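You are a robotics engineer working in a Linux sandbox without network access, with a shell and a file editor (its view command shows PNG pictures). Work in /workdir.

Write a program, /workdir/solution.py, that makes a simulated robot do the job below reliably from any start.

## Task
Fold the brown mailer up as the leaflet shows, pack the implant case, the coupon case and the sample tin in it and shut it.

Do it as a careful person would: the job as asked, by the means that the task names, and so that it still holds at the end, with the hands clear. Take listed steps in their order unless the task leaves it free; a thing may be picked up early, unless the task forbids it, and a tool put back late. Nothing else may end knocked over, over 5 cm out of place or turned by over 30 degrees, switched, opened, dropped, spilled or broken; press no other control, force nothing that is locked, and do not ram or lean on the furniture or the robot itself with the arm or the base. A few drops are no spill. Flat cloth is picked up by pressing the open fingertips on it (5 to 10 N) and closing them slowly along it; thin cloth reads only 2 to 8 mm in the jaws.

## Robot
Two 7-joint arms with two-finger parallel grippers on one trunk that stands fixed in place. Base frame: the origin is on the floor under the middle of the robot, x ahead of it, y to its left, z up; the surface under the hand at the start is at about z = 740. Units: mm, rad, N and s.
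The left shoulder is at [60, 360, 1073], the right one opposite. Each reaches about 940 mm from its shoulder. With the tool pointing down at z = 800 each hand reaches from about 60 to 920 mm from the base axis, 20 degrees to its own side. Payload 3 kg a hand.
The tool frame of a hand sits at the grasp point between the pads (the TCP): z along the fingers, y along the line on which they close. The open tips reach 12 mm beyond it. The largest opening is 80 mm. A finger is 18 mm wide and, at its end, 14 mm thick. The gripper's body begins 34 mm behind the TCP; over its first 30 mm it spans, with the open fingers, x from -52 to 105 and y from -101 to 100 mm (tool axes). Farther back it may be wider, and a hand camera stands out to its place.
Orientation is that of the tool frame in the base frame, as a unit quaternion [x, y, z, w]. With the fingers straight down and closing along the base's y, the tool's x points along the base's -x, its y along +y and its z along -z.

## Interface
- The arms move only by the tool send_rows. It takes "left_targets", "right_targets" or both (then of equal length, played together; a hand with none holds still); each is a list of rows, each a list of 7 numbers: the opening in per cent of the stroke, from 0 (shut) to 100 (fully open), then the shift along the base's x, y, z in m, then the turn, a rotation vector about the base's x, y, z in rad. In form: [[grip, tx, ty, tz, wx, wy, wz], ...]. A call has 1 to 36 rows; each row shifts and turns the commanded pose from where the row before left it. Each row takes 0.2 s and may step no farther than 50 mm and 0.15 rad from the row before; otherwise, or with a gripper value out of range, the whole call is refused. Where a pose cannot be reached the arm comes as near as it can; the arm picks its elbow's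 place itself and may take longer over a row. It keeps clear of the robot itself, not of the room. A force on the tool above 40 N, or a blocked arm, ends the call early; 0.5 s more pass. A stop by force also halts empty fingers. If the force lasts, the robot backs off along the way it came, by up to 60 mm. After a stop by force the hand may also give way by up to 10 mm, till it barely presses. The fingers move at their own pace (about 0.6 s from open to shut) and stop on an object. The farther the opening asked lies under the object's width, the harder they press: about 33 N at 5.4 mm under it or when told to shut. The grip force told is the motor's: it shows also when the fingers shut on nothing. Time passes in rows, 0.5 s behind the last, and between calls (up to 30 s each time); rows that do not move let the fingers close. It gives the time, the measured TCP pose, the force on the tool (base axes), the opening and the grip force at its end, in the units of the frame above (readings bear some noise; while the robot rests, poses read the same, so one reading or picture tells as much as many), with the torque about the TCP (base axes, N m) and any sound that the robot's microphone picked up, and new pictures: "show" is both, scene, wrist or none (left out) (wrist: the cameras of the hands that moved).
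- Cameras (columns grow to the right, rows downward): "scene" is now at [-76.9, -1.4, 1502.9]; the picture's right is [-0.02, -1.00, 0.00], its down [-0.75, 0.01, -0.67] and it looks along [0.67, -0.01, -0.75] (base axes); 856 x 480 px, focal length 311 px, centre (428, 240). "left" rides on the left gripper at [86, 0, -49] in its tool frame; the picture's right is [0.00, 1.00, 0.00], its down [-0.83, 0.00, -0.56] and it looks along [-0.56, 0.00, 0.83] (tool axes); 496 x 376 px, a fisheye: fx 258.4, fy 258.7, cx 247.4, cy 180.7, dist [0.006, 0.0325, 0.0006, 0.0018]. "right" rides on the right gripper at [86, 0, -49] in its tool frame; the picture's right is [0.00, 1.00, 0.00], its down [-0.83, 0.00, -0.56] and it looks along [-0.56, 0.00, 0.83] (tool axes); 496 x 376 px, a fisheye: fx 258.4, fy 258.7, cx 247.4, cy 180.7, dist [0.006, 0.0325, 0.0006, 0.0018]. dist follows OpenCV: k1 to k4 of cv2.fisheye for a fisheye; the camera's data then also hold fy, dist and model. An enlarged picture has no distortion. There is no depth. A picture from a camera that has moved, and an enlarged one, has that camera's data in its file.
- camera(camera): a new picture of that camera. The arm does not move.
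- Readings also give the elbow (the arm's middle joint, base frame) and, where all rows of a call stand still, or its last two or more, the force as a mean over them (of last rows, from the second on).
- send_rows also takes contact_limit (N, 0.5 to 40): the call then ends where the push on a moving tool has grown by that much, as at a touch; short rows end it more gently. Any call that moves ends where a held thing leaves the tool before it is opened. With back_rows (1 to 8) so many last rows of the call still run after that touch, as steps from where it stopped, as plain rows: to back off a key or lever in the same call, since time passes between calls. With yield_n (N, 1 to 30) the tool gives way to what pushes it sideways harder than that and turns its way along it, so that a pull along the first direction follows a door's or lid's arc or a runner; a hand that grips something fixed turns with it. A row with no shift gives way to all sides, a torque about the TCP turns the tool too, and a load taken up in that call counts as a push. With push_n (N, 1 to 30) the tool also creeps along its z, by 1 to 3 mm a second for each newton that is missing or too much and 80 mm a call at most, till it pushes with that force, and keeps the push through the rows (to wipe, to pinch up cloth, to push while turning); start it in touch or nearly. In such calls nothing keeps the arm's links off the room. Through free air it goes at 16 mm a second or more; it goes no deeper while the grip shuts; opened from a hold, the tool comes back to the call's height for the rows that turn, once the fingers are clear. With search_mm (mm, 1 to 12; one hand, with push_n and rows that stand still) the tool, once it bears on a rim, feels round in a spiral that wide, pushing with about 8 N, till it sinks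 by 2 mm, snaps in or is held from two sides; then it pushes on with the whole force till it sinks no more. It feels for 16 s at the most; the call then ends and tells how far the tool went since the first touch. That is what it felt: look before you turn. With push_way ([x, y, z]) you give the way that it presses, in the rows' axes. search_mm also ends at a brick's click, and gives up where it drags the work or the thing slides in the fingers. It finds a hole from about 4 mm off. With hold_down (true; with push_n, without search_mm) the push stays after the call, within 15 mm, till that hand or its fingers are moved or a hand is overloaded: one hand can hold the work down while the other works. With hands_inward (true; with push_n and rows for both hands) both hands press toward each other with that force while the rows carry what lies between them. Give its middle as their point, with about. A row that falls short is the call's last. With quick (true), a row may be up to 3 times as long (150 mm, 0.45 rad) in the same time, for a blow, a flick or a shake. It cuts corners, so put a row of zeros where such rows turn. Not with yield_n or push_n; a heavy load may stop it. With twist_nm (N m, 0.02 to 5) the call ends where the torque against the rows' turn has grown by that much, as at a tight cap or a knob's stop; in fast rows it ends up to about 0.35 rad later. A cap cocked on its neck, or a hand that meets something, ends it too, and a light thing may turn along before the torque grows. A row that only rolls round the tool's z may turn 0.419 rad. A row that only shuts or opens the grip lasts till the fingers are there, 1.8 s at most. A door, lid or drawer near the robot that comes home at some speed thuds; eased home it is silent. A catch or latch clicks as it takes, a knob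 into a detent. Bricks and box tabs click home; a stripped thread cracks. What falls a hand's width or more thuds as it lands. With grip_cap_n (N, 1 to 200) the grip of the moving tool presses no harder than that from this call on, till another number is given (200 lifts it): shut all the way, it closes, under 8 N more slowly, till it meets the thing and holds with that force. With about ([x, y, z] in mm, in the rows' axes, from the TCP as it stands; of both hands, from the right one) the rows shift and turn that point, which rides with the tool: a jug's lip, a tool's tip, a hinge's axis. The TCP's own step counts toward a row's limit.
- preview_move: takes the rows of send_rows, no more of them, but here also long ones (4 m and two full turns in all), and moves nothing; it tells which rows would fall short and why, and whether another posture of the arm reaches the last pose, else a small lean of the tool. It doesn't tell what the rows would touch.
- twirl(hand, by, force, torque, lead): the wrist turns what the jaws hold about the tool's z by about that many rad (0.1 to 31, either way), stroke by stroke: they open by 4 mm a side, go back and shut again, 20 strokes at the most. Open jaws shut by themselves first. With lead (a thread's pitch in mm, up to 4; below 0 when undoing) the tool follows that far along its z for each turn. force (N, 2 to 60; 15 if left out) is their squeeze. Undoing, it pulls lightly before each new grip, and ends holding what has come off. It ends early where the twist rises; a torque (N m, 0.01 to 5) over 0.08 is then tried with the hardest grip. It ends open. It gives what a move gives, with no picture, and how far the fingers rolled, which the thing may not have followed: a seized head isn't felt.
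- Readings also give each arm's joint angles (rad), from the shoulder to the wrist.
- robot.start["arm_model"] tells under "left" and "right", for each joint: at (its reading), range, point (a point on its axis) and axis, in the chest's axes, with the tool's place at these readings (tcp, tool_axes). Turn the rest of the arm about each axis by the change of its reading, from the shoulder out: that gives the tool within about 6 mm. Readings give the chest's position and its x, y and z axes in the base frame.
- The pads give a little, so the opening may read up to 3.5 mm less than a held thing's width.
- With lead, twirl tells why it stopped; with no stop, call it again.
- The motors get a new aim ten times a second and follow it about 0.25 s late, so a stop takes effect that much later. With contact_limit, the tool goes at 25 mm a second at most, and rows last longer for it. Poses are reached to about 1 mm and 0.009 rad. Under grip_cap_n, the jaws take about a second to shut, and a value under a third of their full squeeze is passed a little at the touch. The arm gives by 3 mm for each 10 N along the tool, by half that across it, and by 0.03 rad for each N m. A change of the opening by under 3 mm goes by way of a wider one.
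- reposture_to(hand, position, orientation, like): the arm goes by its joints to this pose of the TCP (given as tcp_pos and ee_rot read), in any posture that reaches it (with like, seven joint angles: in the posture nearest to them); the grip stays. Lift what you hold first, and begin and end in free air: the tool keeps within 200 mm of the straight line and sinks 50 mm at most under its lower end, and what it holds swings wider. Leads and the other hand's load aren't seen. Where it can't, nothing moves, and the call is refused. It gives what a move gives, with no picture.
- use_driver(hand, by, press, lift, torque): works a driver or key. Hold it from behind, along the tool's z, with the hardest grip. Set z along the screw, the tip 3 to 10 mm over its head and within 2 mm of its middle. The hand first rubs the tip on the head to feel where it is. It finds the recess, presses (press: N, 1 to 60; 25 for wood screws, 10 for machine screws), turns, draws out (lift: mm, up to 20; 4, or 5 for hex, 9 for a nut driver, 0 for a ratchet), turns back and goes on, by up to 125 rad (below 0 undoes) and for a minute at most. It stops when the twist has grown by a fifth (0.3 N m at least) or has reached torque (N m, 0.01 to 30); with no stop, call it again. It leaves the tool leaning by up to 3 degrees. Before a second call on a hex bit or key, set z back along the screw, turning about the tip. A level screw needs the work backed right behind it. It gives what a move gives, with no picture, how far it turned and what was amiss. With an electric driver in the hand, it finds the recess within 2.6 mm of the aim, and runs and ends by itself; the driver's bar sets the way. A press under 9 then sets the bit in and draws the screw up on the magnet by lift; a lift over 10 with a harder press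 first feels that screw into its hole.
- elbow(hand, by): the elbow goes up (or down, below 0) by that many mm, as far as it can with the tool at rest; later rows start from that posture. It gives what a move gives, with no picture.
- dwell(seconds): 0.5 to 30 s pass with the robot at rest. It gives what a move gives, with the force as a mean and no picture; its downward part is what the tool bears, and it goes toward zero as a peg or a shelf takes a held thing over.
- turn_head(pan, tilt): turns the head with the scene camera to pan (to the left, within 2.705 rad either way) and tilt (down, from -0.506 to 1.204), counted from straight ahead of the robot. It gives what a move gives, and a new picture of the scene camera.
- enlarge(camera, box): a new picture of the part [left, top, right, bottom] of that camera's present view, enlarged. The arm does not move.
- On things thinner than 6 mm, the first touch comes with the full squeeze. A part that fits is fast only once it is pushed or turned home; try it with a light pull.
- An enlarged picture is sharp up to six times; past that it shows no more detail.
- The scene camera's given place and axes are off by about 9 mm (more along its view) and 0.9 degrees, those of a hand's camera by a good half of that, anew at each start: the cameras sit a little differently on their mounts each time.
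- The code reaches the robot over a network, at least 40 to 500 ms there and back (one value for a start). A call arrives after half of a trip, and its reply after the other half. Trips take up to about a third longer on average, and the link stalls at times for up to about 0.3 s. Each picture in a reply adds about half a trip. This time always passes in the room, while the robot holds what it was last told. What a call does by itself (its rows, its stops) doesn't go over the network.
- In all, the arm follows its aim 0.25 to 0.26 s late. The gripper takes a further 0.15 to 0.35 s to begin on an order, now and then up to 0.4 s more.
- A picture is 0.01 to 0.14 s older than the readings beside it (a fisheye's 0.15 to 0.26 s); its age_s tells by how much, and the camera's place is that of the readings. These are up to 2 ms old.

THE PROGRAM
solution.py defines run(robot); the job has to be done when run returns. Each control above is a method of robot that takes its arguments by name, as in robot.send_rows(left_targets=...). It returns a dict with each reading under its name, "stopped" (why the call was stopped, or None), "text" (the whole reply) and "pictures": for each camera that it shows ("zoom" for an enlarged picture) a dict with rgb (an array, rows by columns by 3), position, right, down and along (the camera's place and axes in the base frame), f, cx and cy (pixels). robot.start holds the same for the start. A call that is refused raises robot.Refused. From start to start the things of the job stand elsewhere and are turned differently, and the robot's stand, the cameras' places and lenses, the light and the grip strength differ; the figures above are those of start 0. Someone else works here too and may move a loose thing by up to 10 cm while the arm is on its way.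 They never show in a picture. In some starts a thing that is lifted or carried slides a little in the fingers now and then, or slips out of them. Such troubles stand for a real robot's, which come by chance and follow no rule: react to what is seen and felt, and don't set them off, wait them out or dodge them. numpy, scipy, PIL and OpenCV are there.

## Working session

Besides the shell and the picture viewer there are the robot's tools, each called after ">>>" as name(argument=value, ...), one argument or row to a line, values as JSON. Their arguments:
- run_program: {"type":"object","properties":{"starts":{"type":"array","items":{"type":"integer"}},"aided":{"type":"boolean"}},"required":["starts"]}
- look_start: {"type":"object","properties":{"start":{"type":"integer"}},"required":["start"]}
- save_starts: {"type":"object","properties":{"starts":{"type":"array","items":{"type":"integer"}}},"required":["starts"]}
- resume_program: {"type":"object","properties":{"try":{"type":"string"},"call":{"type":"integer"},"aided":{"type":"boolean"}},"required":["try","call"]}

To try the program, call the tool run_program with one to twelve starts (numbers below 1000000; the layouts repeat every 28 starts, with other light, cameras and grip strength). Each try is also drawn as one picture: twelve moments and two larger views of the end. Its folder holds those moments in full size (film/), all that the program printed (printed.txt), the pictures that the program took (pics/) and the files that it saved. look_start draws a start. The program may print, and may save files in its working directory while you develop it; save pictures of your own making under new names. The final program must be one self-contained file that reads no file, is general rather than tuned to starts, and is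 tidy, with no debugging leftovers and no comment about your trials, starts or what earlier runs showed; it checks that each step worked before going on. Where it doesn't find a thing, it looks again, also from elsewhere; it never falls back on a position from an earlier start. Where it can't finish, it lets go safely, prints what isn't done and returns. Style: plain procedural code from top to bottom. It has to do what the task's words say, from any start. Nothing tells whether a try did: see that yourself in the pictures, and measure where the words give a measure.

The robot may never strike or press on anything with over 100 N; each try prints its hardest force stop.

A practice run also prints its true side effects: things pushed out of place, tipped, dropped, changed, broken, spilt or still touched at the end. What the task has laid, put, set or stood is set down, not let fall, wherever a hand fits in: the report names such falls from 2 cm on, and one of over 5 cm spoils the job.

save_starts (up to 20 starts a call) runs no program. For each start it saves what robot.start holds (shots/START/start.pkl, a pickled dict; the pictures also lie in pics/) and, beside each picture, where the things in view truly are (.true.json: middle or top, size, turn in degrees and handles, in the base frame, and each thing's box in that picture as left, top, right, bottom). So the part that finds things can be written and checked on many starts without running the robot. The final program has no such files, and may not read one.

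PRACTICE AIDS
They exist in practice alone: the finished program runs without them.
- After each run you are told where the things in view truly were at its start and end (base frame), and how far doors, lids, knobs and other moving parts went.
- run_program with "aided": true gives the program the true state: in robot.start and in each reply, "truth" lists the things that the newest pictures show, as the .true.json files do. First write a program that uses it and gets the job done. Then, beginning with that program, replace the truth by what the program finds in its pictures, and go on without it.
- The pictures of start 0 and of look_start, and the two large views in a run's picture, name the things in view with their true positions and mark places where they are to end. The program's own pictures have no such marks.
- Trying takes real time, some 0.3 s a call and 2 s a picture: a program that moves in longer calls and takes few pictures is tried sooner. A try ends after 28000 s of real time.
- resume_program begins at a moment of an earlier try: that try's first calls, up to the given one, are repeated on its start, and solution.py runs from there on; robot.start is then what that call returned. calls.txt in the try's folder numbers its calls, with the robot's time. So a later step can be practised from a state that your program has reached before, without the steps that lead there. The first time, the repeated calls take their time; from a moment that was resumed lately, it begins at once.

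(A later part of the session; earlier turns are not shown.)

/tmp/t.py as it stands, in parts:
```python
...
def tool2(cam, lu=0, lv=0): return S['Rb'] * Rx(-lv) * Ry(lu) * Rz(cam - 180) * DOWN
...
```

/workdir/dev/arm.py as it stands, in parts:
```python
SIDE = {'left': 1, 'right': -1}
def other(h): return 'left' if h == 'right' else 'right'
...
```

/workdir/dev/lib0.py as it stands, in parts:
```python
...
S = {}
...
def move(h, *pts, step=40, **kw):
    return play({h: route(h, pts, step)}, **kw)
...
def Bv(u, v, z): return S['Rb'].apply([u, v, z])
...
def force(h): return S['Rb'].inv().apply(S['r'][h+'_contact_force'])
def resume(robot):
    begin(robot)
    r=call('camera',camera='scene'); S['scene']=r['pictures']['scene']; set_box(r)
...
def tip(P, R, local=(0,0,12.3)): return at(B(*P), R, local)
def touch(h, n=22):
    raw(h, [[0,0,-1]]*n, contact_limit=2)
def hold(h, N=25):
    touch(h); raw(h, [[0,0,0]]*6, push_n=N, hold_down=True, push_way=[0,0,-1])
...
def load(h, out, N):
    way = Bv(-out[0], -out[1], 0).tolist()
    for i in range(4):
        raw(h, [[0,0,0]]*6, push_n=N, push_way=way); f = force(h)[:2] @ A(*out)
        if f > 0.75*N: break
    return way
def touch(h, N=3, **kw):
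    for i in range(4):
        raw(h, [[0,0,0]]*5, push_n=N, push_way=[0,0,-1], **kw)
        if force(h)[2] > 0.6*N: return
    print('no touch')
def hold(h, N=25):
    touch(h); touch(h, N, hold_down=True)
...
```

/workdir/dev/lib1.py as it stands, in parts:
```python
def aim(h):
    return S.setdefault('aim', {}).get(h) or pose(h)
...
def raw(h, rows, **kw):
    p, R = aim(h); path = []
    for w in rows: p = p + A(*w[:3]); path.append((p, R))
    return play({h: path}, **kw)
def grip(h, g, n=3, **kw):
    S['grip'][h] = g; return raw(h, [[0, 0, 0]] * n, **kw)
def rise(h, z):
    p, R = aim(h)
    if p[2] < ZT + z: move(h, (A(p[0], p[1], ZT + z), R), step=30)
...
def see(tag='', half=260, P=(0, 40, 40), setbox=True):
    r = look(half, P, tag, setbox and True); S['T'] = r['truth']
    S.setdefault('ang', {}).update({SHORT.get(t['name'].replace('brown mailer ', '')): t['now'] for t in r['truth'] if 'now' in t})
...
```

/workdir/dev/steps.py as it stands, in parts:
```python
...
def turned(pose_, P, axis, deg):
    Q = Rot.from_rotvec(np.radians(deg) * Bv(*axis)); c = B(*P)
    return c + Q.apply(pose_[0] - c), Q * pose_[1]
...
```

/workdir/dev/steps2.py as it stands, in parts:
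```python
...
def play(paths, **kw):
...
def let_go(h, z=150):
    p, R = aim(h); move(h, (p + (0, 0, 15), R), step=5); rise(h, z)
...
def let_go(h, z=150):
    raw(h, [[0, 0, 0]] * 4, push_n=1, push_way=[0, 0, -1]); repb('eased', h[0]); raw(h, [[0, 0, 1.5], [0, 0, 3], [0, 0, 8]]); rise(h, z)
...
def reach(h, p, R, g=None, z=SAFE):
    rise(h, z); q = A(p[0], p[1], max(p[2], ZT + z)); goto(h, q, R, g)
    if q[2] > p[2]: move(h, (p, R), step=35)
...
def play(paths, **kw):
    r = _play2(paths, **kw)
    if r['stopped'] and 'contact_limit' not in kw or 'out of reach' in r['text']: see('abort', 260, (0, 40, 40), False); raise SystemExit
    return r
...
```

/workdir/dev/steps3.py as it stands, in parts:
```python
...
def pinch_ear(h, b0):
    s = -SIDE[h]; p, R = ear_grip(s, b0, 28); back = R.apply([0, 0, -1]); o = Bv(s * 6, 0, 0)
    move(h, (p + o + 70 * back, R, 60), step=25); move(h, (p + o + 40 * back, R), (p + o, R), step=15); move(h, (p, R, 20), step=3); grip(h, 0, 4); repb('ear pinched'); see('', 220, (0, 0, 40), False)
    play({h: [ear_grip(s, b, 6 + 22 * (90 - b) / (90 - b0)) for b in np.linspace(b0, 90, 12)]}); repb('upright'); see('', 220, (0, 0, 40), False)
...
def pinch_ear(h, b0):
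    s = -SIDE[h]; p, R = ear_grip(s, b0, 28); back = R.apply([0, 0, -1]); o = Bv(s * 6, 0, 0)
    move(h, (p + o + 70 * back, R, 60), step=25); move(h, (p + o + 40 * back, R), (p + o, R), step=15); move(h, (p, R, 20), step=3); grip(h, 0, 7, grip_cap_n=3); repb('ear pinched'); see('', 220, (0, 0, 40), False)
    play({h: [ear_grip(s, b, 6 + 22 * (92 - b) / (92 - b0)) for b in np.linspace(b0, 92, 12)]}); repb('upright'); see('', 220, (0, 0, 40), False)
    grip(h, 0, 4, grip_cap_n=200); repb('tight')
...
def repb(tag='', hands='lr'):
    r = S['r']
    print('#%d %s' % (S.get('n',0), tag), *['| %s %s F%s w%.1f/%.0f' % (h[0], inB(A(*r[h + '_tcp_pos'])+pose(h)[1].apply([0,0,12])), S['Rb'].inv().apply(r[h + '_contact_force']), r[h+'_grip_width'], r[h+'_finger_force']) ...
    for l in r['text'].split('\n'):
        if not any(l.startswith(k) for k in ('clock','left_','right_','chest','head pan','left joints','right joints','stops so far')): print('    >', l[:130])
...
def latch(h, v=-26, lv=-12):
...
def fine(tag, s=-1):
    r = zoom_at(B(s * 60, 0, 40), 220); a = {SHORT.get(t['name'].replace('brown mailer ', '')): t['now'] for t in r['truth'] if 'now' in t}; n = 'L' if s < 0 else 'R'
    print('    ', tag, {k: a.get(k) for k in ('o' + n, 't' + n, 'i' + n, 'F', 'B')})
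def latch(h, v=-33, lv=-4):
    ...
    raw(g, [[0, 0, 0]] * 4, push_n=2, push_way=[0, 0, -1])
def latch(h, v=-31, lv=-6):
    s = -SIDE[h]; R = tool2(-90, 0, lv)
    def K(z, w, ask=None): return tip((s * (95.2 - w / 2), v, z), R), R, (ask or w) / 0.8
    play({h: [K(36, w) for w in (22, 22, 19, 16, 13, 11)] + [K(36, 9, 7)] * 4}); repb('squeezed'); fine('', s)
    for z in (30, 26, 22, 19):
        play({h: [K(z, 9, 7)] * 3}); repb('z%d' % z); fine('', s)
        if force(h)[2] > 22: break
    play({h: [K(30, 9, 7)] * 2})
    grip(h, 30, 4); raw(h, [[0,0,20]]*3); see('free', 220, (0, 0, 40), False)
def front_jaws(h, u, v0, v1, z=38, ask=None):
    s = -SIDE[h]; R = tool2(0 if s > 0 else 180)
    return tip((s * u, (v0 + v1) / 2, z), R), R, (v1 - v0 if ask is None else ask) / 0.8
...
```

```bash
cd /workdir; ls runs | tail -5; ls runs/078_start13 runs/078_start13/film; ls runs/078_start13/pics | tail -5; tail -5 runs/078_start13/calls.txt; ls pics | head -50; cat mont.py; cat mk.sh last.sh
```

```text
075_start13
076_start13
077_start13
078_start13
079_start13
runs/078_start13:
calls.txt
film
film.png
pics
printed.txt
solution.py

runs/078_start13/film:
00_140s.png
01_148s.png
02_157s.png
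03_177s.png
04_187s.png
05_207s.png
06_219s.png
07_244s.png
08_259s.png
09_291s.png
10_309s.png
11_336s.png
237_zoom.png
240_zoom.json
240_zoom.png
241_zoom.json
241_zoom.png
198 332.6 s enlarge
199 334.6 s send_rows
200 335.9 s send_rows
201 336.0 s enlarge
202 336.1 s enlarge
m.png
import sys,glob
from PIL import Image, ImageDraw
# usage: mont.py run cols scale n1 n2 ...   (numbers of pics, or 'all', or 'film')
run=sorted(glob.glob(f'runs/{int(sys.argv[1]):03d}_*'))[0]
cols=int(sys.argv[2]); sc=float(sys.argv[3]); fs=[]
for a in sys.argv[4:]:
    if a=='all': fs+=[f for f in sorted(glob.glob(run+'/pics/*.png')) if '/000_' not in f]
    elif a=='film': fs+=sorted(glob.glob(run+'/film/*.png'))
    elif '-' in a:
        lo,hi=map(int,a.split('-')); fs+=[f for f in sorted(glob.glob(run+'/pics/*.png'),key=lambda f:int(f.split('/')[-1].split('_')[0])) if lo<=int(f.split('/')[-1].split('_')[0])<=hi]
    elif a.isdigit(): fs+=sorted(glob.glob(run+f'/pics/{int(a):03d}_*.png'))
    else: fs+=sorted(glob.glob(run+'/'+a))
ims=[Image.open(f).convert('RGB') for f in fs]
w=int(max(i.width for i in ims)*sc); h=int(max(i.height for i in ims)*sc)
W=Image.new('RGB',(w*cols,h*((len(ims)+cols-1)//cols)))
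for k,(f,m) in enumerate(zip(fs,ims)):
    s=min(w/m.width,h/m.height); m=m.resize((int(m.width*s),int(m.height*s)),Image.LANCZOS)
    ImageDraw.Draw(m).text((3,3),f.split('/')[-1],fill=(255,255,0))
    W.paste(m,(w*(k%cols),h*(k//cols)))
W.save('pics/m.png'); print(W.size,len(ims))
#!/bin/sh
cat dev/lib0.py dev/arm.py dev/card.py dev/lib1.py dev/steps.py dev/steps2.py dev/steps3.py dev/$1.py > solution.py
d=$(ls -d runs/* | sort -t/ -k2 -n | tail -1); echo $d; cut -c1-${1:-260} $d/printed.txt
```

```bash
cd /workdir; python3 mont.py 78 2 0.9 240 241; ls start0/pics; ls runs/003*/pics | head; grep -l . /dev/null; python3 - <<'E'
import pickle
d=pickle.load(open('shots/0/start.pkl','rb'))
print(d.keys())
print(d['text'][:600])
E
cat shots/0/pics/000_scene.true.json | head -c 3500
```

```text
(1540, 432) 2
000_left.json
000_left.png
000_right.json
000_right.png
000_scene.json
000_scene.png
000_left.json
000_left.png
000_right.json
000_right.png
000_scene.json
000_scene.png
002_zoom.json
002_zoom.png
003_zoom.json
003_zoom.png
dict_keys(['stopped', 'text', 'clock', 'left_tcp_pos', 'left_ee_rot', 'left_contact_force', 'left_torque', 'left_grip_width', 'left_finger_force', 'left_joint angles', 'left_elbow', 'right_tcp_pos', 'right_ee_rot', 'right_contact_force', 'right_torque', 'right_grip_width', 'right_finger_force', 'right_joint angles', 'right_elbow', 'chest position', 'chest axes', 'head pan, tilt', 'pictures', 'arm_model'])
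clock: 0.0
left_tcp_pos: [575.5, 106.4, 1010.2]
left_ee_rot: [0.0, 1.0, 0.0, 0.0]
left_contact_force: [0.4, -0.4, -0.9]
left_torque: [-0.03, -0.01, 0.04]
left_grip_width: 79.9
left_finger_force: 0.0
left_joint angles: [0.358, 0.143, 0.103, 2.051, -0.017, 0.948, 0.469]
left_elbow: [175.9, 306.9, 1375.4]
right_tcp_pos: [603.7, -341.4, 1037.7]
right_ee_rot: [0.0, 1.0, 0.0, 0.0]
right_contact_force: [0.8, -0.1, 0.0]
right_torque: [-0.03, -0.01, -0.01]
right_grip_width: 80.0
right_finger_force: 0.2
right_joint angles: [0.044, 0.023, -0.01, 2.129, 0.0, 0.988, 0.033]
right_elbow: [148.2, -358.3, 1384
{"time_s": 0.0, "things": [{"name": "brown mailer", "centre": [605.0, -52.0, 741.0], "size": [186.0, 103.0, 3.0], "yaw": -137.0, "tilt": 0, "foot_top_z": [740.0, 743.0], "box": [411, 218, 473, 264]}, {"name": "implant case", "centre": [514.0, 335.0, 749.0], "size": [82.0, 54.0, 18.0], "yaw": -148.0, "tilt": 0, "foot_top_z": [740.0, 758.0], "box": [303, 248, 330, 276]}, {"name": "brown mailer inside", "top": [608.0, -55.0, 743.0], "size": [142.0, 76.0], "yaw": -137.0}, {"name": "coupon case", "centre": [526.0, -368.0, 748.0], "size": [66.0, 44.0, 17.0], "yaw": -28.0, "tilt": 0, "foot_top_z": [740.0, 757.0], "box": [535, 245, 555, 267]}, {"name": "sample tin", "centre": [550.0, -275.0, 749.0], "size": [52.0, 52.0, 18.0], "yaw": -90.0, "tilt": 0, "foot_top_z": [740.0, 758.0], "box": [505, 242, 522, 258]}, {"name": "brown mailer left front ear", "centre": [631.0, 87.0, 741.0], "handles": [[646.0, 95.0, 741.0]], "moves": "turns", "axis": [0.68, -0.73, 0.0], "pivot": [613.0, 73.0, 741.0], "now": -0.0, "shut_open": [90.0, 0.0], "box": [391, 226, 410, 243]}, {"name": "brown mailer front wall", "centre": [547.0, 11.0, 741.0], "moves": "turns", "axis": [0.73, 0.68, 0.0], "pivot": [571.0, -14.0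, 741.0], "now": 0.0, "shut_open": [90.0, 0.0], "box": [395, 233, 450, 277]}, {"name": "brown mailer left outer wall", "centre": [699.0, 35.0, 741.0], "moves": "turns", "axis": [0.68, -0.73, 0.0], "pivot": [674.0, 12.0, 741.0], "now": -0.0, "shut_open": [90.0, 0.0], "box": [398, 208, 433, 232]}, {"name": "brown mailer left wall top", "centre": [727.0, 61.0, 741.0], "moves": "turns", "axis": [0.68, -0.73, 0.0], "pivot": [725.0, 59.0, 741.0], "now": -0.0, "shut_open": [90.0, 0.0], "box": [397, 207, 418, 221]}, {"name": "brown mailer right lid wing", "centre": [642.0, -249.0, 741.0], "handles": [[629.0, -274.0, 741.0]], "moves": "turns", "axis": [-0.68, 0.73, 0.0], "pivot": [660.0, -231.0, 741.0], "now": 0.0, "shut_open": [90.0, 0.0], "box": [485, 221, 512, 237]}, {"name": "brown mailer left inner wall", "centre": [754.0, 86.0, 741.0], "handles": [[774.0, 104.0, 741.0]], "moves": "turns", "axis": [0.68, -0.73, 0.0], "pivot": [730.0, 63.0, 741.0], "now": -0.0, "shut_open": [90.0, 0.0], "box": [386, 199, 417, 220]}, {"name": "brown mailer right back ear", "centre": [580.0, -190.0, 741.0], "handles": [[565.0, -199.0, 741.0]], "moves": "turns", "axis": [-0.68, 0.73, 0.0], "pivot": [598.0, -176.0, 741.0], "now": 0.0, "shut_open": [90.0, 0.0], "box": [473, 236, 494, 254]}, {"name": "brown mailer right front ear", "centre": [465.0, -66.0, 741.0], "handles": [[456.0, -80.0, 741.0]], "moves": "turns", "axis": [-0.68, 0.73, 0.0], "pivot": [481.0, -49.0, 741.0], "now": -0.0, "shut_open": [90.0, 0.0], "box": [435, 264, 460, 283]}, {"name": "brown mailer left back ear", "centre": [746.0, -37.0, 741.0], "handles": [[755.0, -23.0, 741.0]], "moves": "turns", "axis": [0.68, -0.73, 0.0], "pivot": [730.0, -54.0, 741.0], "now": 0.0, "shut_open": [90.0, 0.0], "box": [426, 205, 447, 217]}, {"name":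 "brown mailer tuck flap", "centre": [776.0, -236.0, 741.0], "handles": [[792.0, -253.0, 741.0]], "moves": "turns", "axis": [-0.73, -0.68, 0.0], "pivot": [755.0, -213.0, 741.0], "now": -0.0, "shut_open": [90.0, 0.0], "box": [469, 192, 510, 219]}, {"name": "brown mailer lid", "centre": [721.0, -177.0, 741.0], "moves": "turns", "axis": [-0.73, -0.68, 0.0], "pivot": [687.0, -140.0, 741.0], "now": -0.0, "shut_open": [90.0, 0.0], "box": [449, 197, 503, 234]}]}
```

View /workdir/pics/m.png

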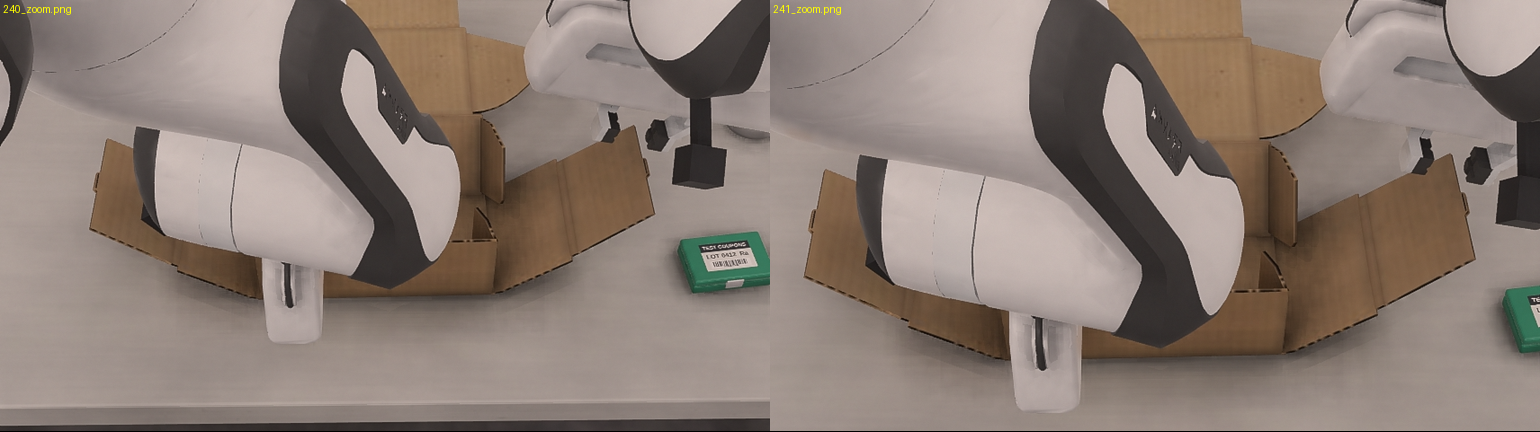

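View /workdir/start0/pics/000_scene.png

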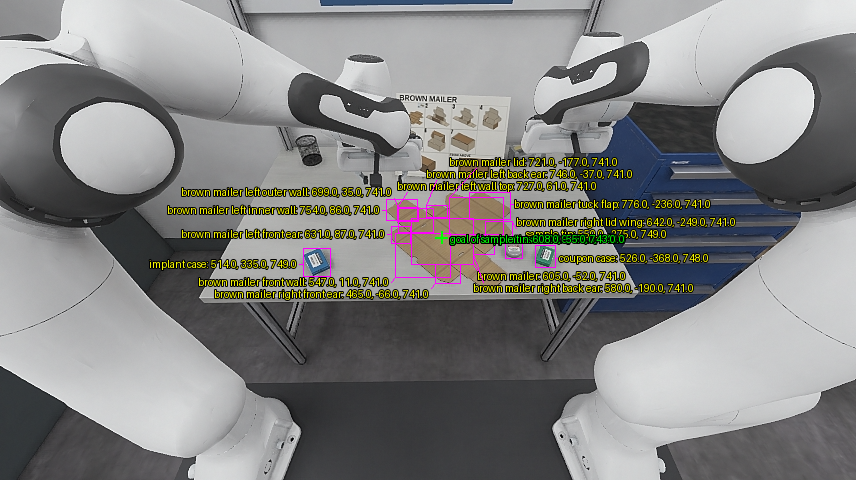

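```bash
cd /workdir; cat > dev/steps4.py <<'E'
def side_roll(h, o0, v=-28, lv=-10, between=None):
    s = -SIDE[h]; R = tool2(-90, 0, lv); g = other(h)
    def K(u, z, w): return tip((s * (u + w / 2), v, z), R), R, w / 0.8
    def E(o, d=18): t = np.radians(o); return K(93.5 + 145 * np.cos(t) + 16, 1.5 + 145 * np.sin(t) - d, 46)
    def F(phi, r): t = np.radians(phi); return K(90 - r * np.sin(t) + 5 * np.cos(t) + 14, 70 + r * np.cos(t) + 4 * np.sin(t), 46)
    def G(psi, r): t = np.radians(psi); u = 86.7 - r * np.cos(t) - 1.5 * np.sin(t); return K(u, 70.5 - r * np.sin(t) + 1.5 * np.cos(t), 95.5 - u)
    p = E(o0 - 12)[0]; move(h, (p + (0, 0, 75), R, 57), (p, R), step=20)
    play({h: [E(o) for o in np.arange(o0 - 8, 91, 4)] + [F(5, 55)]}); repb('up'); see('', 220, (0, 0, 40), False)
    if between: between()
    play({h: [F(a, 55) for a in range(12, 46, 7)] + [F(a, 52) for a in range(50, 91, 8)]}); repb('90'); see('', 220, (0, 0, 40), False)
    play({h: [G(a, 36) for a in range(0, 41, 8)] + [G(a, 40) for a in range(46, 71, 6)]}); repb('70'); see('', 220, (0, 0, 40), False)
    raw(g, [[0, 0, 0]] * 4, push_n=2, push_way=[0, 0, -1])
def top_holder(h, N=10, lean=20):
    s = -SIDE[h]; R = tool2(0 if s > 0 else 180, s * lean)
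    reach(h, tip((s * 84, 0, 100), R), R, 60); move(h, (tip((s * 84, 0, 80), R), R), step=10); hold(h, N); repb('top holder')
E
sed -i 's#dev/steps3.py#dev/steps3.py dev/steps4.py#' mk.sh
cat > dev/e48.py <<'E'
def run(robot):
    resume(robot); S['grip']={'left':0,'right':37.5}
    pinch_ear('right', 56, 68)
    grip('left', 60, 3); move('left', front_jaws('left', 62, -76, -28, 120), front_jaws('left', 200, -76, -28, 150), step=25)
    touch('right', 8, hold_down=True); see('held', 220, (0, 0, 40), True)
    def up():
        p0 = aim('right')
        play({'right': [turned(p0, (0, 51.5, 1.5), (1, 0, 0), a) for a in np.linspace(2, 23, 8)]}); repb('B up')
        touch('right', 12, hold_down=True); see('held', 220, (0, 0, 40), False)
    side_roll('left', 39, between=up); latch('left')
    grip('left', 45, 3); rise('left', 110); move('left', (aim('left')[0] + Bv(-60, 0, 20), None))
    grip('right', 30, 3); see('open', 220, (0, 0, 40), False); rise('right', 140); R = tool2(-90); move('right', (tip((220, 0, 150), R), R)); see('free', 220, (0, 0, 40), True)
    top_holder('left'); see('held', 220, (0, 0, 40), True)
    side_roll('right', 40, 0, 0); latch('right', 0, 0)
    grip('right', 45, 3); rise('right', 110); move('right', (aim('right')[0] + Bv(120, 0, 60), None))
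    let_go('left'); move('left', (aim('left')[0] + Bv(-120, 0, 60), None)); see('free', 220, (0, 0, 40), True)
E
./mk.sh e48
```

```text
(no output)
```

>>> resume_program(
  try="078_start13",
  call=202,
  aided=true,
)

```text
start 13: the program ran to its end; ended at 440 s after 73 calls; force stops 0; side effects: none; picture: runs/080_start13/film.png
truly, at the start (base frame, mm): brown mailer middle [507.0, 42.0, 741.0], turned -115.0 degrees; implant case middle [521.0, 401.0, 749.0], turned -108.0 degrees; brown mailer inside top [511.0, 40.0, 743.0], turned -115.0 degrees; coupon case middle [466.0, -266.0, 748.0], turned -75.0 degrees; sample tin middle [633.0, -331.0, 749.0], turned -96.0 degrees; brown mailer left wall top middle [577.0, 193.0, 741.0], turned to -0.0 degrees (shut 90.0, open 0.0); brown mailer left inner wall middle [592.0, 226.0, 741.0], turned to -0.0 degrees (shut 90.0, open 0.0); brown mailer left outer wall middle [561.0, 158.0, 741.0], turned to -0.0 degrees (shut 90.0, open 0.0); brown mailer left back ear middle [631.0, 109.0, 741.0], turned to 0.0 degrees (shut 90.0, open 0.0); brown mailer left front ear middle [478.0, 180.0, 741.0], turned to -0.0 degrees (shut 90.0, open 0.0); brown mailer left lid wing middle [706.0, 68.0, 741.0], turned to 0.0 degrees (shut 90.0, open 0.0); brown mailer right lid wing middle [616.0, -127.0, 741.0], turned to 0.0 degrees (shut 90.0, open 0.0); brown mailer back wall middle [585.0, 6.0, 741.0], turned to -0.0 degrees (shut 90.0, open 0.0); brown mailer front wall middle [429.0, 78.0, 741.0], turned to 0.0 degrees (shut 90.0, open 0.0); brown mailer lid middle [662.0, -30.0, 741.0], turned to -0.0 degrees (shut 90.0, open 0.0); brown mailer right back ear middle [536.0, -96.0,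 741.0], turned to 0.0 degrees (shut 90.0, open 0.0)
truly, at the end (base frame, mm): brown mailer middle [497.0, 8.0, 741.0], turned -92.0 degrees; implant case middle [521.0, 401.0, 749.0], turned -108.0 degrees; brown mailer inside top [501.0, 8.0, 743.0], turned -92.0 degrees; coupon case middle [468.0, -275.0, 748.0], turned -83.0 degrees; sample tin middle [633.0, -331.0, 749.0], turned -96.0 degrees; brown mailer right wall top middle [494.0, -82.0, 811.0], turned to 80.9 degrees (shut 90.0, open 0.0); brown mailer left wall top middle [502.0, 147.0, 796.0], turned to 54.0 degrees (shut 90.0, open 0.0); brown mailer left inner wall middle [501.0, 116.0, 812.0], turned to 55.2 degrees (shut 90.0, open 0.0); brown mailer right outer wall middle [494.0, -85.0, 776.0], turned to 89.6 degrees (shut 90.0, open 0.0); brown mailer right back ear middle [540.0, -84.0, 781.0], turned to 89.3 degrees (shut 90.0, open 0.0); brown mailer right inner wall middle [494.0, -78.0, 778.0], turned to 98.5 degrees (shut 90.0, open 0.0); brown mailer right front ear middle [463.0, -81.0, 776.0], turned to 89.4 degrees (shut 90.0, open 0.0); brown mailer right lid wing middle [623.0, -104.0, 815.0], turned to -0.0 degrees (shut 90.0, open 0.0); brown mailer left outer wall middle [502.0, 125.0, 767.0], turned to 47.4 degrees (shut 90.0, open 0.0); brown mailer left back ear middle [548.0, 104.0, 781.0], turned to 69.7 degrees (shut 90.0, open 0.0); brown mailer left lid wing middle [631.0, 111.0, 815.0], turned to -0.4 degrees (shut 90.0, open 0.0)
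truly, parts that move: brown mailer left wall top turns from 90 (shut) to 0 (open) degrees: -0 at the start, -0 to 98.5 on the way, 54 at the end; brown mailer left inner wall turns from 90 (shut) to 0 (open) degrees: -0 at the start, -0 to 87.3 on the way, 55.2 at the end; brown mailer left outer wall turns from 90 (shut) to 0 (open) degrees: -0 at the start, -0 to 90.3 on the way, 47.4 at the end; brown mailer left back ear turns from 90 (shut) to 0 (open) degrees: 0 at the start, 0 to 89.9 on the way, 69.7 at the end; brown mailer left front ear turns from 90 (shut) to 0 (open) degrees: -0 at the start, -0 to 92.9 on the way, 88.2 at the end; brown mailer left lid wing turns from 90 (shut) to 0 (open) degrees: 0 at the start, -0.4 to 0 on the way, -0.4 at the end; brown mailer right lid wing turns from 90 (shut) to 0 (open) degrees: 0 at the start, 0 to 0 on the way, -0 at the end; brown mailer back wall turns from 90 (shut) to 0 (open) degrees: -0 at the start, -0 to 89.6 on the way, 63.8 at the end
 None}
#26 z30 | l [-88.1 -30.6  37.2] F[ 0.8 -0.8 17.4] w16.4/29 | r [90.2 18.6 40.2] F[-1.8 -1.7  4.5] w2.6/42
      {'oL': 89.4, 'tL': 83.0, 'iL': 84.4, 'F': 86.1, 'B': None}
#28 z26 | l [-88.  -30.6  37.2] F[-0.7 -4.2 25.5] w16.1/29 | r [90.2 18.6 40.2] F[-1.5 -0.7  4.3] w2.6/42
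      {'oL': 89.8, 'tL': 81.2, 'iL': 86.5, 'F': 86.1, 'B': None}
    open #35 ang: eRB=76 oR=35 eRF=103 tR=1 tL=56 iL=55 iR=1 B=66 eLF=88 oL=50 box [-1.  4.  1.] yaw -92 tilt 0
    free #38 ang: iL=55 tL=56 iR=1 eLF=88 oL=50 eLB=72 tR=1 oR=34 F=86 eRB=73 box [-2.  3.  1.] yaw -92 tilt 0
#45 top holder | l [-84.9   0.4  76.7] F[-0.8 -1.9  9.7] w47.6/0 | r [222.3   3.2 151.1] F[-0.2  0.4 -0.7] w23.9/0
    held #46 ang: iL=63 tL=53 eLF=88 oL=49 eLB=72 iR=1 F=86 B=63 tR=1 Lid=-50 box [0. 0. 1.] yaw -92 tilt 0
#48 up | l [-85.    0.7  76.8] F[-0.4 -2.4  9.2] w47.6/0 | r [129.3  -2.3 123.5] F[0.5 0.5 0.1] w45.4/0
     #49 ang: iL=64 iR=7 tL=52 eLF=88 oL=49 eLB=72 tR=7 oR=86 eRF=103 eRB=87 F=86 box [-0.  1.  2.] yaw -92 tilt 0
#50 90 | l [-85.1   0.9  76.8] F[-1.2 -1.1  9.8] w47.6/0 | r [75.2  1.4 74.9] F[ 0.3 -1.5  0.6] w45.8/0
     #51 ang: tR=76 iL=64 iR=11 oR=91 tL=52 eLF=88 eRF=103 oL=49 eRB=91 eLB=72 F=86 box [-0.  1.  1.] yaw -92 tilt 0
#52 70 | l [-85.3   0.8  76.9] F[-0.6 -0.3  9.2] w47.5/0 | r [82.2 -0.2 32.9] F[-1.6 -2.1  0.6] w23.9/1
     #53 ang: iR=76 oR=90 iL=64 tR=84 eRF=93 eRB=89 tL=52 eLF=88 oL=49 eLB=72 F=86 box [-1.  1.  1.] yaw -92 tilt 0
#55 squeezed | l [-85.3   0.1  76.9] F[-0.5  0.2  3.5] w47.7/0 | r [91.4  0.5 35.8] F[ 0.1  0.  -1. ] w9.2/14
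      {'oR': 90.0, 'tR': 69.2, 'iR': 110.8, 'F': 85.6, 'B': None}
#57 z30 | l [-85.5   0.1  76.9] F[-0.4  0.3  2.7] w47.9/0 | r [91.4  1.4 33.6] F[ 2.  -4.9 11.5] w9.2/14
      {'oR': 90.1, 'tR': 70.9, 'iR': 109.2, 'F': 85.6, 'B': None}
#59 z26 | l [-85.6   0.1  76.9] F[-0.   1.1  2.8] w47.8/0 | r [91.3  1.9 32.2] F[ 2.9 -5.8 15.3] w9.1/15
      {'oR': 90.2, 'tR': 78.1, 'iR': 102.2, 'F': 85.6, 'B': None}
#61 z22 | l [-85.6  -0.   77. ] F[-0.2  0.4  3. ] w47.8/1 | r [90.2  2.3 28.4] F[-0.  -1.8 15.9] w9.1/14
    > heard: click
      {'oR': 90.0, 'tR': 80.8, 'iR': 99.6, 'F': 85.6, 'B': None}
#63 z19 | l [-85.5  -0.1  77.1] F[-0.   0.5  3.1] w47.7/0 | r [89.8  2.3 26.7] F[ 0.  -0.4 18.7] w9.1/14
      {'oR': 89.7, 'tR': 81.7, 'iR': 98.7, 'F': 85.6, 'B': None}
#69 eased | l [-85.8  -0.   76.9] F[-0.9 -0.8  0.3] w47.8/0
    free #73 ang: tR=81 tL=54 iL=55 oR=90 eRB=89 iR=98 eRF=89 oL=47 eLB=70 box [2.  1.1 1. ] yaw -92 tilt 0
```

```bash
cd /workdir; ./last.sh 200 | head -24; ls runs/080_start13/pics | grep png | tr '\n' ' '
```

```text
runs/080_start13
#5 ear pinched | l [-54.2 -50.6  40.3] F[1.6 1.1 0.3] w2.8/42 | r [92.1 46.  52.3] F[-2.4 -1.6  0.6] w2.7/42
     #6 ang: eRB=89 eLF=93 F=88 oR=36 tR=1 eRF=103 oL=34 B=56 iR=1 tL=1 box [ 1. -0.  3.] yaw -90 tilt 2
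#7 90 | l [-54.7 -50.7  40. ] F[ 1.1  0.7 -0.3] w2.8/42 | r [90.9 36.  50.4] F[-1.3 -0.7 -0.3] w2.7/42
     #8 ang: eRB=89 eLF=93 F=88 oR=36 eRF=103 tR=1 oL=34 B=67 iR=1 eLB=72 box [0. 0. 3.] yaw -89 tilt 2
    held #12 ang: eRB=89 oR=36 tR=1 eRF=103 B=66 iR=1 iL=1 Lid=-50 F=86 tL=1 box [0. 2. 2.] yaw -90 tilt 0
#14 up | l [-127.2  -29.2  125.2] F[-0.3  0.7  1. ] w45.4/0 | r [90.  36.7 50.1] F[-0.6 -1.6  8.1] w2.6/42
     #15 ang: eRB=90 iL=6 oR=36 tL=7 tR=1 eRF=103 B=66 iR=1 eLF=93 oL=87 box [-0. -1.  2.] yaw -89 tilt 0
#16 B up | l [-127.   -29.3  125.2] F[-0.5 -0.3  0.9] w45.4/0 | r [90.4 19.6 39.9] F[-1.9 -0.8  6.5] w2.6/42
    held #18 ang: eRB=90 oR=36 eRF=103 iL=5 tR=1 tL=6 iR=1 B=90 eLF=93 oL=87 box [ 1. -0.  2.] yaw -89 tilt 0
#19 90 | l [-75.1 -28.2  73.6] F[-0.7 -1.4  1.9] w45.4/0 | r [90.5 19.7 39.6] F[-1.3 -1.5 11.8] w2.6/42
     #20 ang: eRB=91 tL=81 iL=10 oR=36 eLF=93 eRF=103 oL=90 tR=1 eLB=90 iR=1 box [ 1. -1.  1.] yaw -88 tilt 0
#21 70 | l [-83.1 -28.8  34.8] F[3.1 0.2 3.5] w24.5/1 | r [90.5 19.6 39.6] F[ 0.2 -2.2 11.5] w2.6/41
     #22 ang: eLF=90 eRB=90 iL=62 oL=90 tL=98 oR=36 eRF=103 eLB=90 tR=1 F=86 box [ 1. -0.  1.] yaw -89 tilt 0
#24 squeezed | l [-88.1 -30.7  37.6] F[2.5 0.8 2.4] w16.4/30 | r [90.3 18.7 40.2] F[-1.8 -0.8  4.7] w2.6/41
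      {'oL': 89.1, 'tL': 84.8, 'iL': 82.2, 'F': 86.1, 'B': None}
#26 z30 | l [-88.1 -30.6  37.2] F[ 0.8 -0.8 17.4] w16.4/29 | r [90.2 18.6 40.2] F[-1.8 -1.7  4.5] w2.6/42
      {'oL': 89.4, 'tL': 83.0, 'iL': 84.4, 'F': 86.1, 'B': None}
#28 z26 | l [-88.  -30.6  37.2] F[-0.7 -4.2 25.5] w16.1/29 | r [90.2 18.6 40.2] F[-1.5 -0.7  4.3] w2.6/42
      {'oL': 89.8, 'tL': 81.2, 'iL': 86.5, 'F': 86.1, 'B': None}
    open #35 ang: eRB=76 oR=35 eRF=103 tR=1 tL=56 iL=55 iR=1 B=66 eLF=88 oL=50 box [-1.  4.  1.] yaw -92 tilt 0
    free #38 ang: iL=55 tL=56 iR=1 eLF=88 oL=50 eLB=72 tR=1 oR=34 F=86 eRB=73 box [-2.  3.  1.] yaw -92 tilt 0
#45 top holder | l [-84.9   0.4  76.7] F[-0.8 -1.9  9.7] w47.6/0 | r [222.3   3.2 151.1] F[-0.2  0.4 -0.7] w23.9/0
    held #46 ang: iL=63 tL=53 eLF=88 oL=49 eLB=72 iR=1 F=86 B=63 tR=1 Lid=-50 box [0. 0. 1.] yaw -92 tilt 0
244_zoom.png 245_scene.png 250_zoom.png 252_zoom.png 256_zoom.png 260_zoom.png 263_zoom.png 265_zoom.png 267_zoom.png 270_zoom.png 273_zoom.png 275_zoom.png 281_zoom.png 284_zoom.png 293_zoom.png 296_zoom.png 298_zoom.png 300_zoom.png 304_zoom.png 306_zoom.png 308_zoom.png 310_zoom.png 312_zoom.png 321_zoom.png 
```

```bash
cd /workdir; python3 mont.py 80 2 0.8 265 267 275 284 312 321
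```

```text
(1368, 1152) 6
```

View /workdir/pics/m.png

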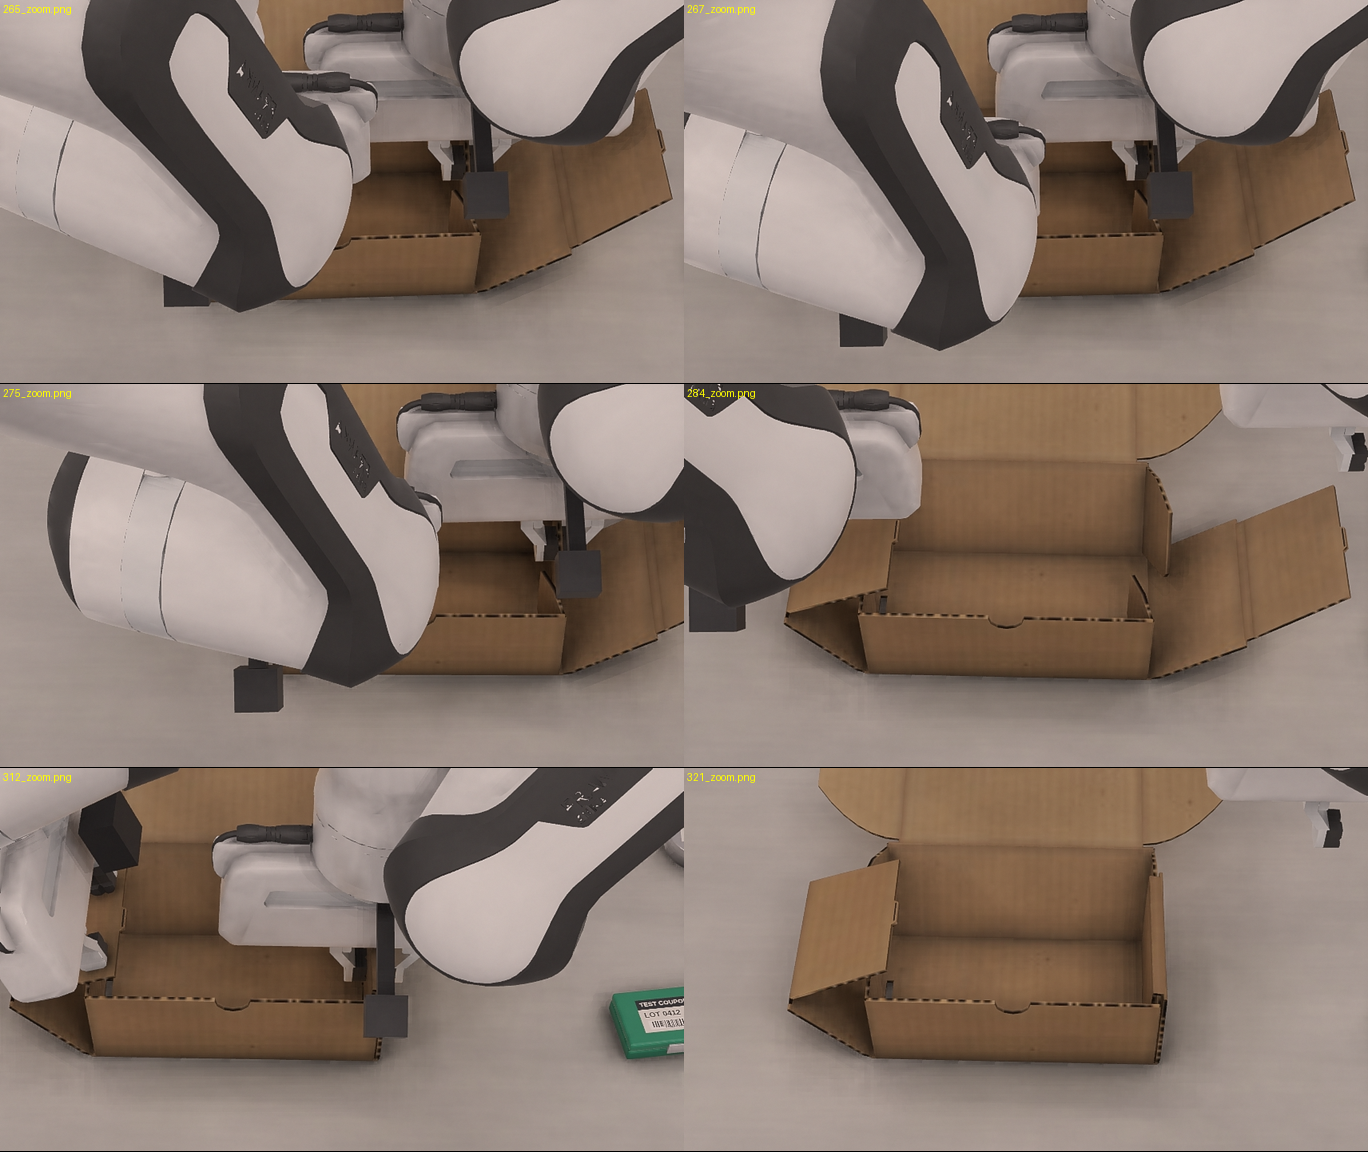

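```bash
cd /workdir; python3 - <<'E'
s=open('dev/steps4.py').read()
s=s.replace("[G(a, 40) for a in range(46, 71, 6)]","[G(a, 44) for a in range(46, 65, 6)]")
s+='''
def latch(h, v=-31, lv=-6):
    s = -SIDE[h]; R = tool2(-90, 0, lv)
    def K(z, w, ask=None): return tip((s * (95.2 - w / 2), v, z), R), R, (ask or w) / 0.8
    play({h: [K(z, w) for z, w in ((30, 29), (30, 26), (31, 23), (32, 20), (33.5, 17), (35, 14), (36.5, 11))] + [K(z, 9, 7) for z in (38, 39, 40, 40, 40)]}); repb('squeezed'); fine('', s)
    for z in (34, 30, 26, 22, 19):
        r = play({h: [K(z, 9, 7)] * 3}); repb('z%d' % z); fine('', s)
        if force(h)[2] > 22 or 'click' in r['text']: break
    play({h: [K(32, 9, 7)] * 2})
'''
open('dev/steps4.py','w').write(s)
E
./mk.sh e48
```

```text
(no output)
```

>>> resume_program(
  try="078_start13",
  call=202,
  aided=true,
)

```text
start 13: the program ran to its end; ended at 441 s after 75 calls; force stops 0; side effects: none; picture: runs/081_start13/film.png
truly, at the start (base frame, mm): brown mailer middle [507.0, 42.0, 741.0], turned -115.0 degrees; implant case middle [521.0, 401.0, 749.0], turned -108.0 degrees; brown mailer inside top [511.0, 40.0, 743.0], turned -115.0 degrees; coupon case middle [466.0, -266.0, 748.0], turned -75.0 degrees; sample tin middle [633.0, -331.0, 749.0], turned -96.0 degrees; brown mailer left wall top middle [577.0, 193.0, 741.0], turned to -0.0 degrees (shut 90.0, open 0.0); brown mailer left inner wall middle [592.0, 226.0, 741.0], turned to -0.0 degrees (shut 90.0, open 0.0); brown mailer left outer wall middle [561.0, 158.0, 741.0], turned to -0.0 degrees (shut 90.0, open 0.0); brown mailer left back ear middle [631.0, 109.0, 741.0], turned to 0.0 degrees (shut 90.0, open 0.0); brown mailer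 left front ear middle [478.0, 180.0, 741.0], turned to -0.0 degrees (shut 90.0, open 0.0); brown mailer left lid wing middle [706.0, 68.0, 741.0], turned to 0.0 degrees (shut 90.0, open 0.0); brown mailer right lid wing middle [616.0, -127.0, 741.0], turned to 0.0 degrees (shut 90.0, open 0.0); brown mailer back wall middle [585.0, 6.0, 741.0], turned to -0.0 degrees (shut 90.0, open 0.0); brown mailer front wall middle [429.0, 78.0, 741.0], turned to 0.0 degrees (shut 90.0, open 0.0); brown mailer lid middle [662.0, -30.0, 741.0], turned to -0.0 degrees (shut 90.0, open 0.0); brown mailer right back ear middle [536.0, -96.0, 741.0], turned to 0.0 degrees (shut 90.0, open 0.0)
truly, at the end (base frame, mm): brown mailer middle [497.0, 7.0, 741.0], turned -91.0 degrees; implant case middle [521.0, 401.0, 749.0], turned -108.0 degrees; brown mailer inside top [501.0, 7.0, 743.0], turned -91.0 degrees; coupon case middle [468.0, -275.0, 748.0], turned -83.0 degrees; sample tin middle [633.0, -331.0, 749.0], turned -96.0 degrees; brown mailer right wall top middle [495.0, -83.0, 811.0], turned to 80.7 degrees (shut 90.0, open 0.0); brown mailer right lid wing middle [591.0, -102.0, 839.0], turned to -0.0 degrees (shut 90.0, open 0.0); brown mailer right outer wall middle [495.0, -86.0, 776.0], turned to 89.6 degrees (shut 90.0, open 0.0); brown mailer right inner wall middle [496.0, -79.0, 778.0], turned to 98.7 degrees (shut 90.0, open 0.0); brown mailer left lid wing middle [595.0, 112.0, 839.0], turned to -0.4 degrees (shut 90.0, open 0.0); brown mailer right back ear middle [526.0, -84.0, 776.0], turned to 89.4 degrees (shut 90.0, open 0.0); brown mailer right front ear middle [464.0, -82.0, 776.0], turned to 89.4 degrees (shut 90.0, open 0.0); brown mailer left wall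 top middle [499.0, 97.0, 811.0], turned to 81.6 degrees (shut 90.0, open 0.0); brown mailer left outer wall middle [499.0, 101.0, 776.0], turned to 89.6 degrees (shut 90.0, open 0.0); brown mailer left inner wall middle [499.0, 93.0, 778.0], turned to 97.7 degrees (shut 90.0, open 0.0); brown mailer left back ear middle [530.0, 96.0, 776.0], turned to 89.4 degrees (shut 90.0, open 0.0)
truly, parts that move: brown mailer left wall top turns from 90 (shut) to 0 (open) degrees: -0 at the start, -0 to 98.1 on the way, 81.6 at the end; brown mailer left inner wall turns from 90 (shut) to 0 (open) degrees: -0 at the start, -0 to 110.1 on the way, 97.7 at the end; brown mailer left outer wall turns from 90 (shut) to 0 (open) degrees: -0 at the start, -0 to 90.3 on the way, 89.6 at the end; brown mailer left back ear turns from 90 (shut) to 0 (open) degrees: 0 at the start, 0 to 90 on the way, 89.4 at the end; brown mailer left front ear turns from 90 (shut) to 0 (open) degrees: -0 at the start, -0 to 92.9 on the way, 89.4 at the end; brown mailer left lid wing turns from 90 (shut) to 0 (open) degrees: 0 at the start, -0.4 to 0 on the way, -0.4 at the end; brown mailer right lid wing turns from 90 (shut) to 0 (open) degrees: 0 at the start, 0 to 0 on the way, -0 at the end; brown mailer back wall turns from 90 (shut) to 0 (open) degrees: -0 at the start, -0 to 89.3 on the way, 86.4 at the end
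2, 'iL': 108.8, 'F': 86.1, 'B': None}
#28 z30 | l [-90.1 -31.3  33.4] F[ 0.4 -2.1  8.8] w9.3/13 | r [91.4 17.2 39.9] F[-3.4 -0.8  2.2] w2.4/42
      {'oL': 89.9, 'tL': 72.9, 'iL': 107.2, 'F': 86.1, 'B': None}
#30 z26 | l [-90.4 -31.2  32.2] F[ 0.4 -5.4 15.2] w9.4/13 | r [91.5 17.3 40.1] F[-3.1 -0.2  1.5] w2.4/42
    > heard: click
      {'oL': 89.7, 'tL': 80.5, 'iL': 99.8, 'F': 86.1, 'B': None}
    open #37 ang: eRB=83 oR=35 eRF=103 tR=1 tL=80 iR=1 B=89 eLF=89 oL=90 F=86 box [1. 2. 1.] yaw -91 tilt 0
    free #40 ang: tL=80 iR=1 eLF=89 oL=90 iL=99 eLB=89 tR=1 oR=35 F=86 box [1. 2. 1.] yaw -91 tilt 0
#47 top holder | l [-84.9   0.8  75.1] F[-0.4 -2.3  9.8] w48.3/0 | r [217.8   2.2 151.4] F[-0.7 -0.4 -0.1] w23.5/0
    held #48 ang: tL=80 iL=99 oL=90 eLF=89 eLB=90 iR=1 B=89 F=86 Lid=-50 tR=1 box [0. 0. 1.] yaw -91 tilt 0
#50 up | l [-85.   1.  75.] F[-0.8 -2.4  9.6] w48.5/0 | r [127.3   0.5 122.9] F[0.2 0.4 0.7] w45.6/0
     #51 ang: tL=81 iR=6 iL=99 oL=90 eLF=90 eLB=89 tR=7 oR=87 eRB=89 box [-0.  1.  1.] yaw -91 tilt 0
#52 90 | l [-85.1   1.2  75. ] F[-1.3 -1.6  9.8] w48.5/1 | r [74.2  0.7 74.6] F[0.5 1.9 0.9] w45.6/0
     #53 ang: tL=81 tR=77 iR=12 iL=99 oL=90 oR=90 eLF=89 eLB=89 eRF=103 eRB=90 box [-0.  1.  1.] yaw -91 tilt 0
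#54 70 | l [-85.2   1.2  75. ] F[-0.4 -0.8  9.9] w48.6/0 | r [79.1  0.7 31.4] F[-2.   0.1  1.3] w29.7/1
     #55 ang: iR=54 oR=90 tL=81 tR=98 eRB=90 eRF=91 iL=99 oL=90 eLF=90 eLB=90 B=86 box [-1.  1.  1.] yaw -91 tilt 0
#57 squeezed | l [-84.9   1.1  75. ] F[ 0.6 -0.4  1.6] w48.6/0 | r [91.9  0.3 40.1] F[-0.9  0.6 -2. ] w9.2/22
      {'oR': 90.1, 'tR': 66.3, 'iR': 113.6, 'F': None, 'B': None}
#59 z34 | l [-85.   1.  75.] F[ 0.3 -0.1  1.7] w48.6/0 | r [91.2  0.3 34.5] F[ 0.9  1.6 -0.7] w9.2/22
      {'oR': 90.0, 'tR': 68.3, 'iR': 111.7, 'F': None, 'B': None}
#61 z30 | l [-84.9   1.1  75. ] F[-0.4  0.3  1.7] w48.6/0 | r [90.7  0.5 32.9] F[1.4 1.3 7.8] w9.2/22
      {'oR': 90.0, 'tR': 70.2, 'iR': 109.9, 'F': None, 'B': None}
#63 z26 | l [-84.9   0.8  75.1] F[0.6 0.  2. ] w48.6/0 | r [90.5  0.6 32.8] F[ 4.5 -4.4 17.8] w9.2/22
      {'oR': 90.3, 'tR': 70.4, 'iR': 109.7, 'F': None, 'B': None}
#65 z22 | l [-84.9   0.7  75.1] F[-0.1  1.9  3. ] w48.6/0 | r [90.3  0.9 31.6] F[ 2.9 -6.9 23.6] w9.2/22
    > heard: click
      {'oR': 90.3, 'tR': 80.5, 'iR': 99.8, 'F': None, 'B': None}
#71 eased | l [-85.1   0.8  75. ] F[-0.6 -0.4  1.2] w48.6/0
    free #75 ang: tR=81 oR=90 iR=99 eRB=89 eRF=89 tL=82 oL=90 iL=98 eLB=89 box [1. 1. 1.] yaw -91 tilt 0
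```

```bash
cd /workdir; ./last.sh 170 | sed -n 12,30p
```

```text
     #20 ang: eRB=90 tL=81 iL=10 oR=36 eLF=93 eRF=103 oL=90 tR=1 eLB=90 iR=1 box [ 2. -0.  2.] yaw -89 tilt 0
#21 70 | l [-82.  -28.3  32.6] F[1.2 0.1 0.8] w29.8/1 | r [91.2 19.2 39.8] F[-0.7 -2.3 12.5] w2.4/42
     #22 ang: eLF=90 eRB=89 iL=58 oL=89 tL=98 oR=36 eRF=103 eLB=89 tR=1 F=86 box [1. 1. 1.] yaw -90 tilt 0
#24 squeezed | l [-91.2 -31.   38.6] F[ 3.   1.5 -2. ] w9.3/13 | r [90.8 17.1 40. ] F[-3.9 -1.1  3.5] w2.4/42
      {'oL': 90.0, 'tL': 70.0, 'iL': 110.1, 'F': 86.1, 'B': None}
#26 z34 | l [-90.6 -31.7  33.9] F[ 3.6  0.7 -1.1] w9.3/12 | r [91.  17.  39.9] F[-2.9 -1.6  2.5] w2.4/42
      {'oL': 89.9, 'tL': 71.2, 'iL': 108.8, 'F': 86.1, 'B': None}
#28 z30 | l [-90.1 -31.3  33.4] F[ 0.4 -2.1  8.8] w9.3/13 | r [91.4 17.2 39.9] F[-3.4 -0.8  2.2] w2.4/42
      {'oL': 89.9, 'tL': 72.9, 'iL': 107.2, 'F': 86.1, 'B': None}
#30 z26 | l [-90.4 -31.2  32.2] F[ 0.4 -5.4 15.2] w9.4/13 | r [91.5 17.3 40.1] F[-3.1 -0.2  1.5] w2.4/42
    > heard: click
      {'oL': 89.7, 'tL': 80.5, 'iL': 99.8, 'F': 86.1, 'B': None}
    open #37 ang: eRB=83 oR=35 eRF=103 tR=1 tL=80 iR=1 B=89 eLF=89 oL=90 F=86 box [1. 2. 1.] yaw -91 tilt 0
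    free #40 ang: tL=80 iR=1 eLF=89 oL=90 iL=99 eLB=89 tR=1 oR=35 F=86 box [1. 2. 1.] yaw -91 tilt 0
#47 top holder | l [-84.9   0.8  75.1] F[-0.4 -2.3  9.8] w48.3/0 | r [217.8   2.2 151.4] F[-0.7 -0.4 -0.1] w23.5/0
    held #48 ang: tL=80 iL=99 oL=90 eLF=89 eLB=90 iR=1 B=89 F=86 Lid=-50 tR=1 box [0. 0. 1.] yaw -91 tilt 0
#50 up | l [-85.   1.  75.] F[-0.8 -2.4  9.6] w48.5/0 | r [127.3   0.5 122.9] F[0.2 0.4 0.7] w45.6/0
     #51 ang: tL=81 iR=6 iL=99 oL=90 eLF=90 eLB=89 tR=7 oR=87 eRB=89 box [-0.  1.  1.] yaw -91 tilt 0
#52 90 | l [-85.1   1.2  75. ] F[-1.3 -1.6  9.8] w48.5/1 | r [74.2  0.7 74.6] F[0.5 1.9 0.9] w45.6/0
```

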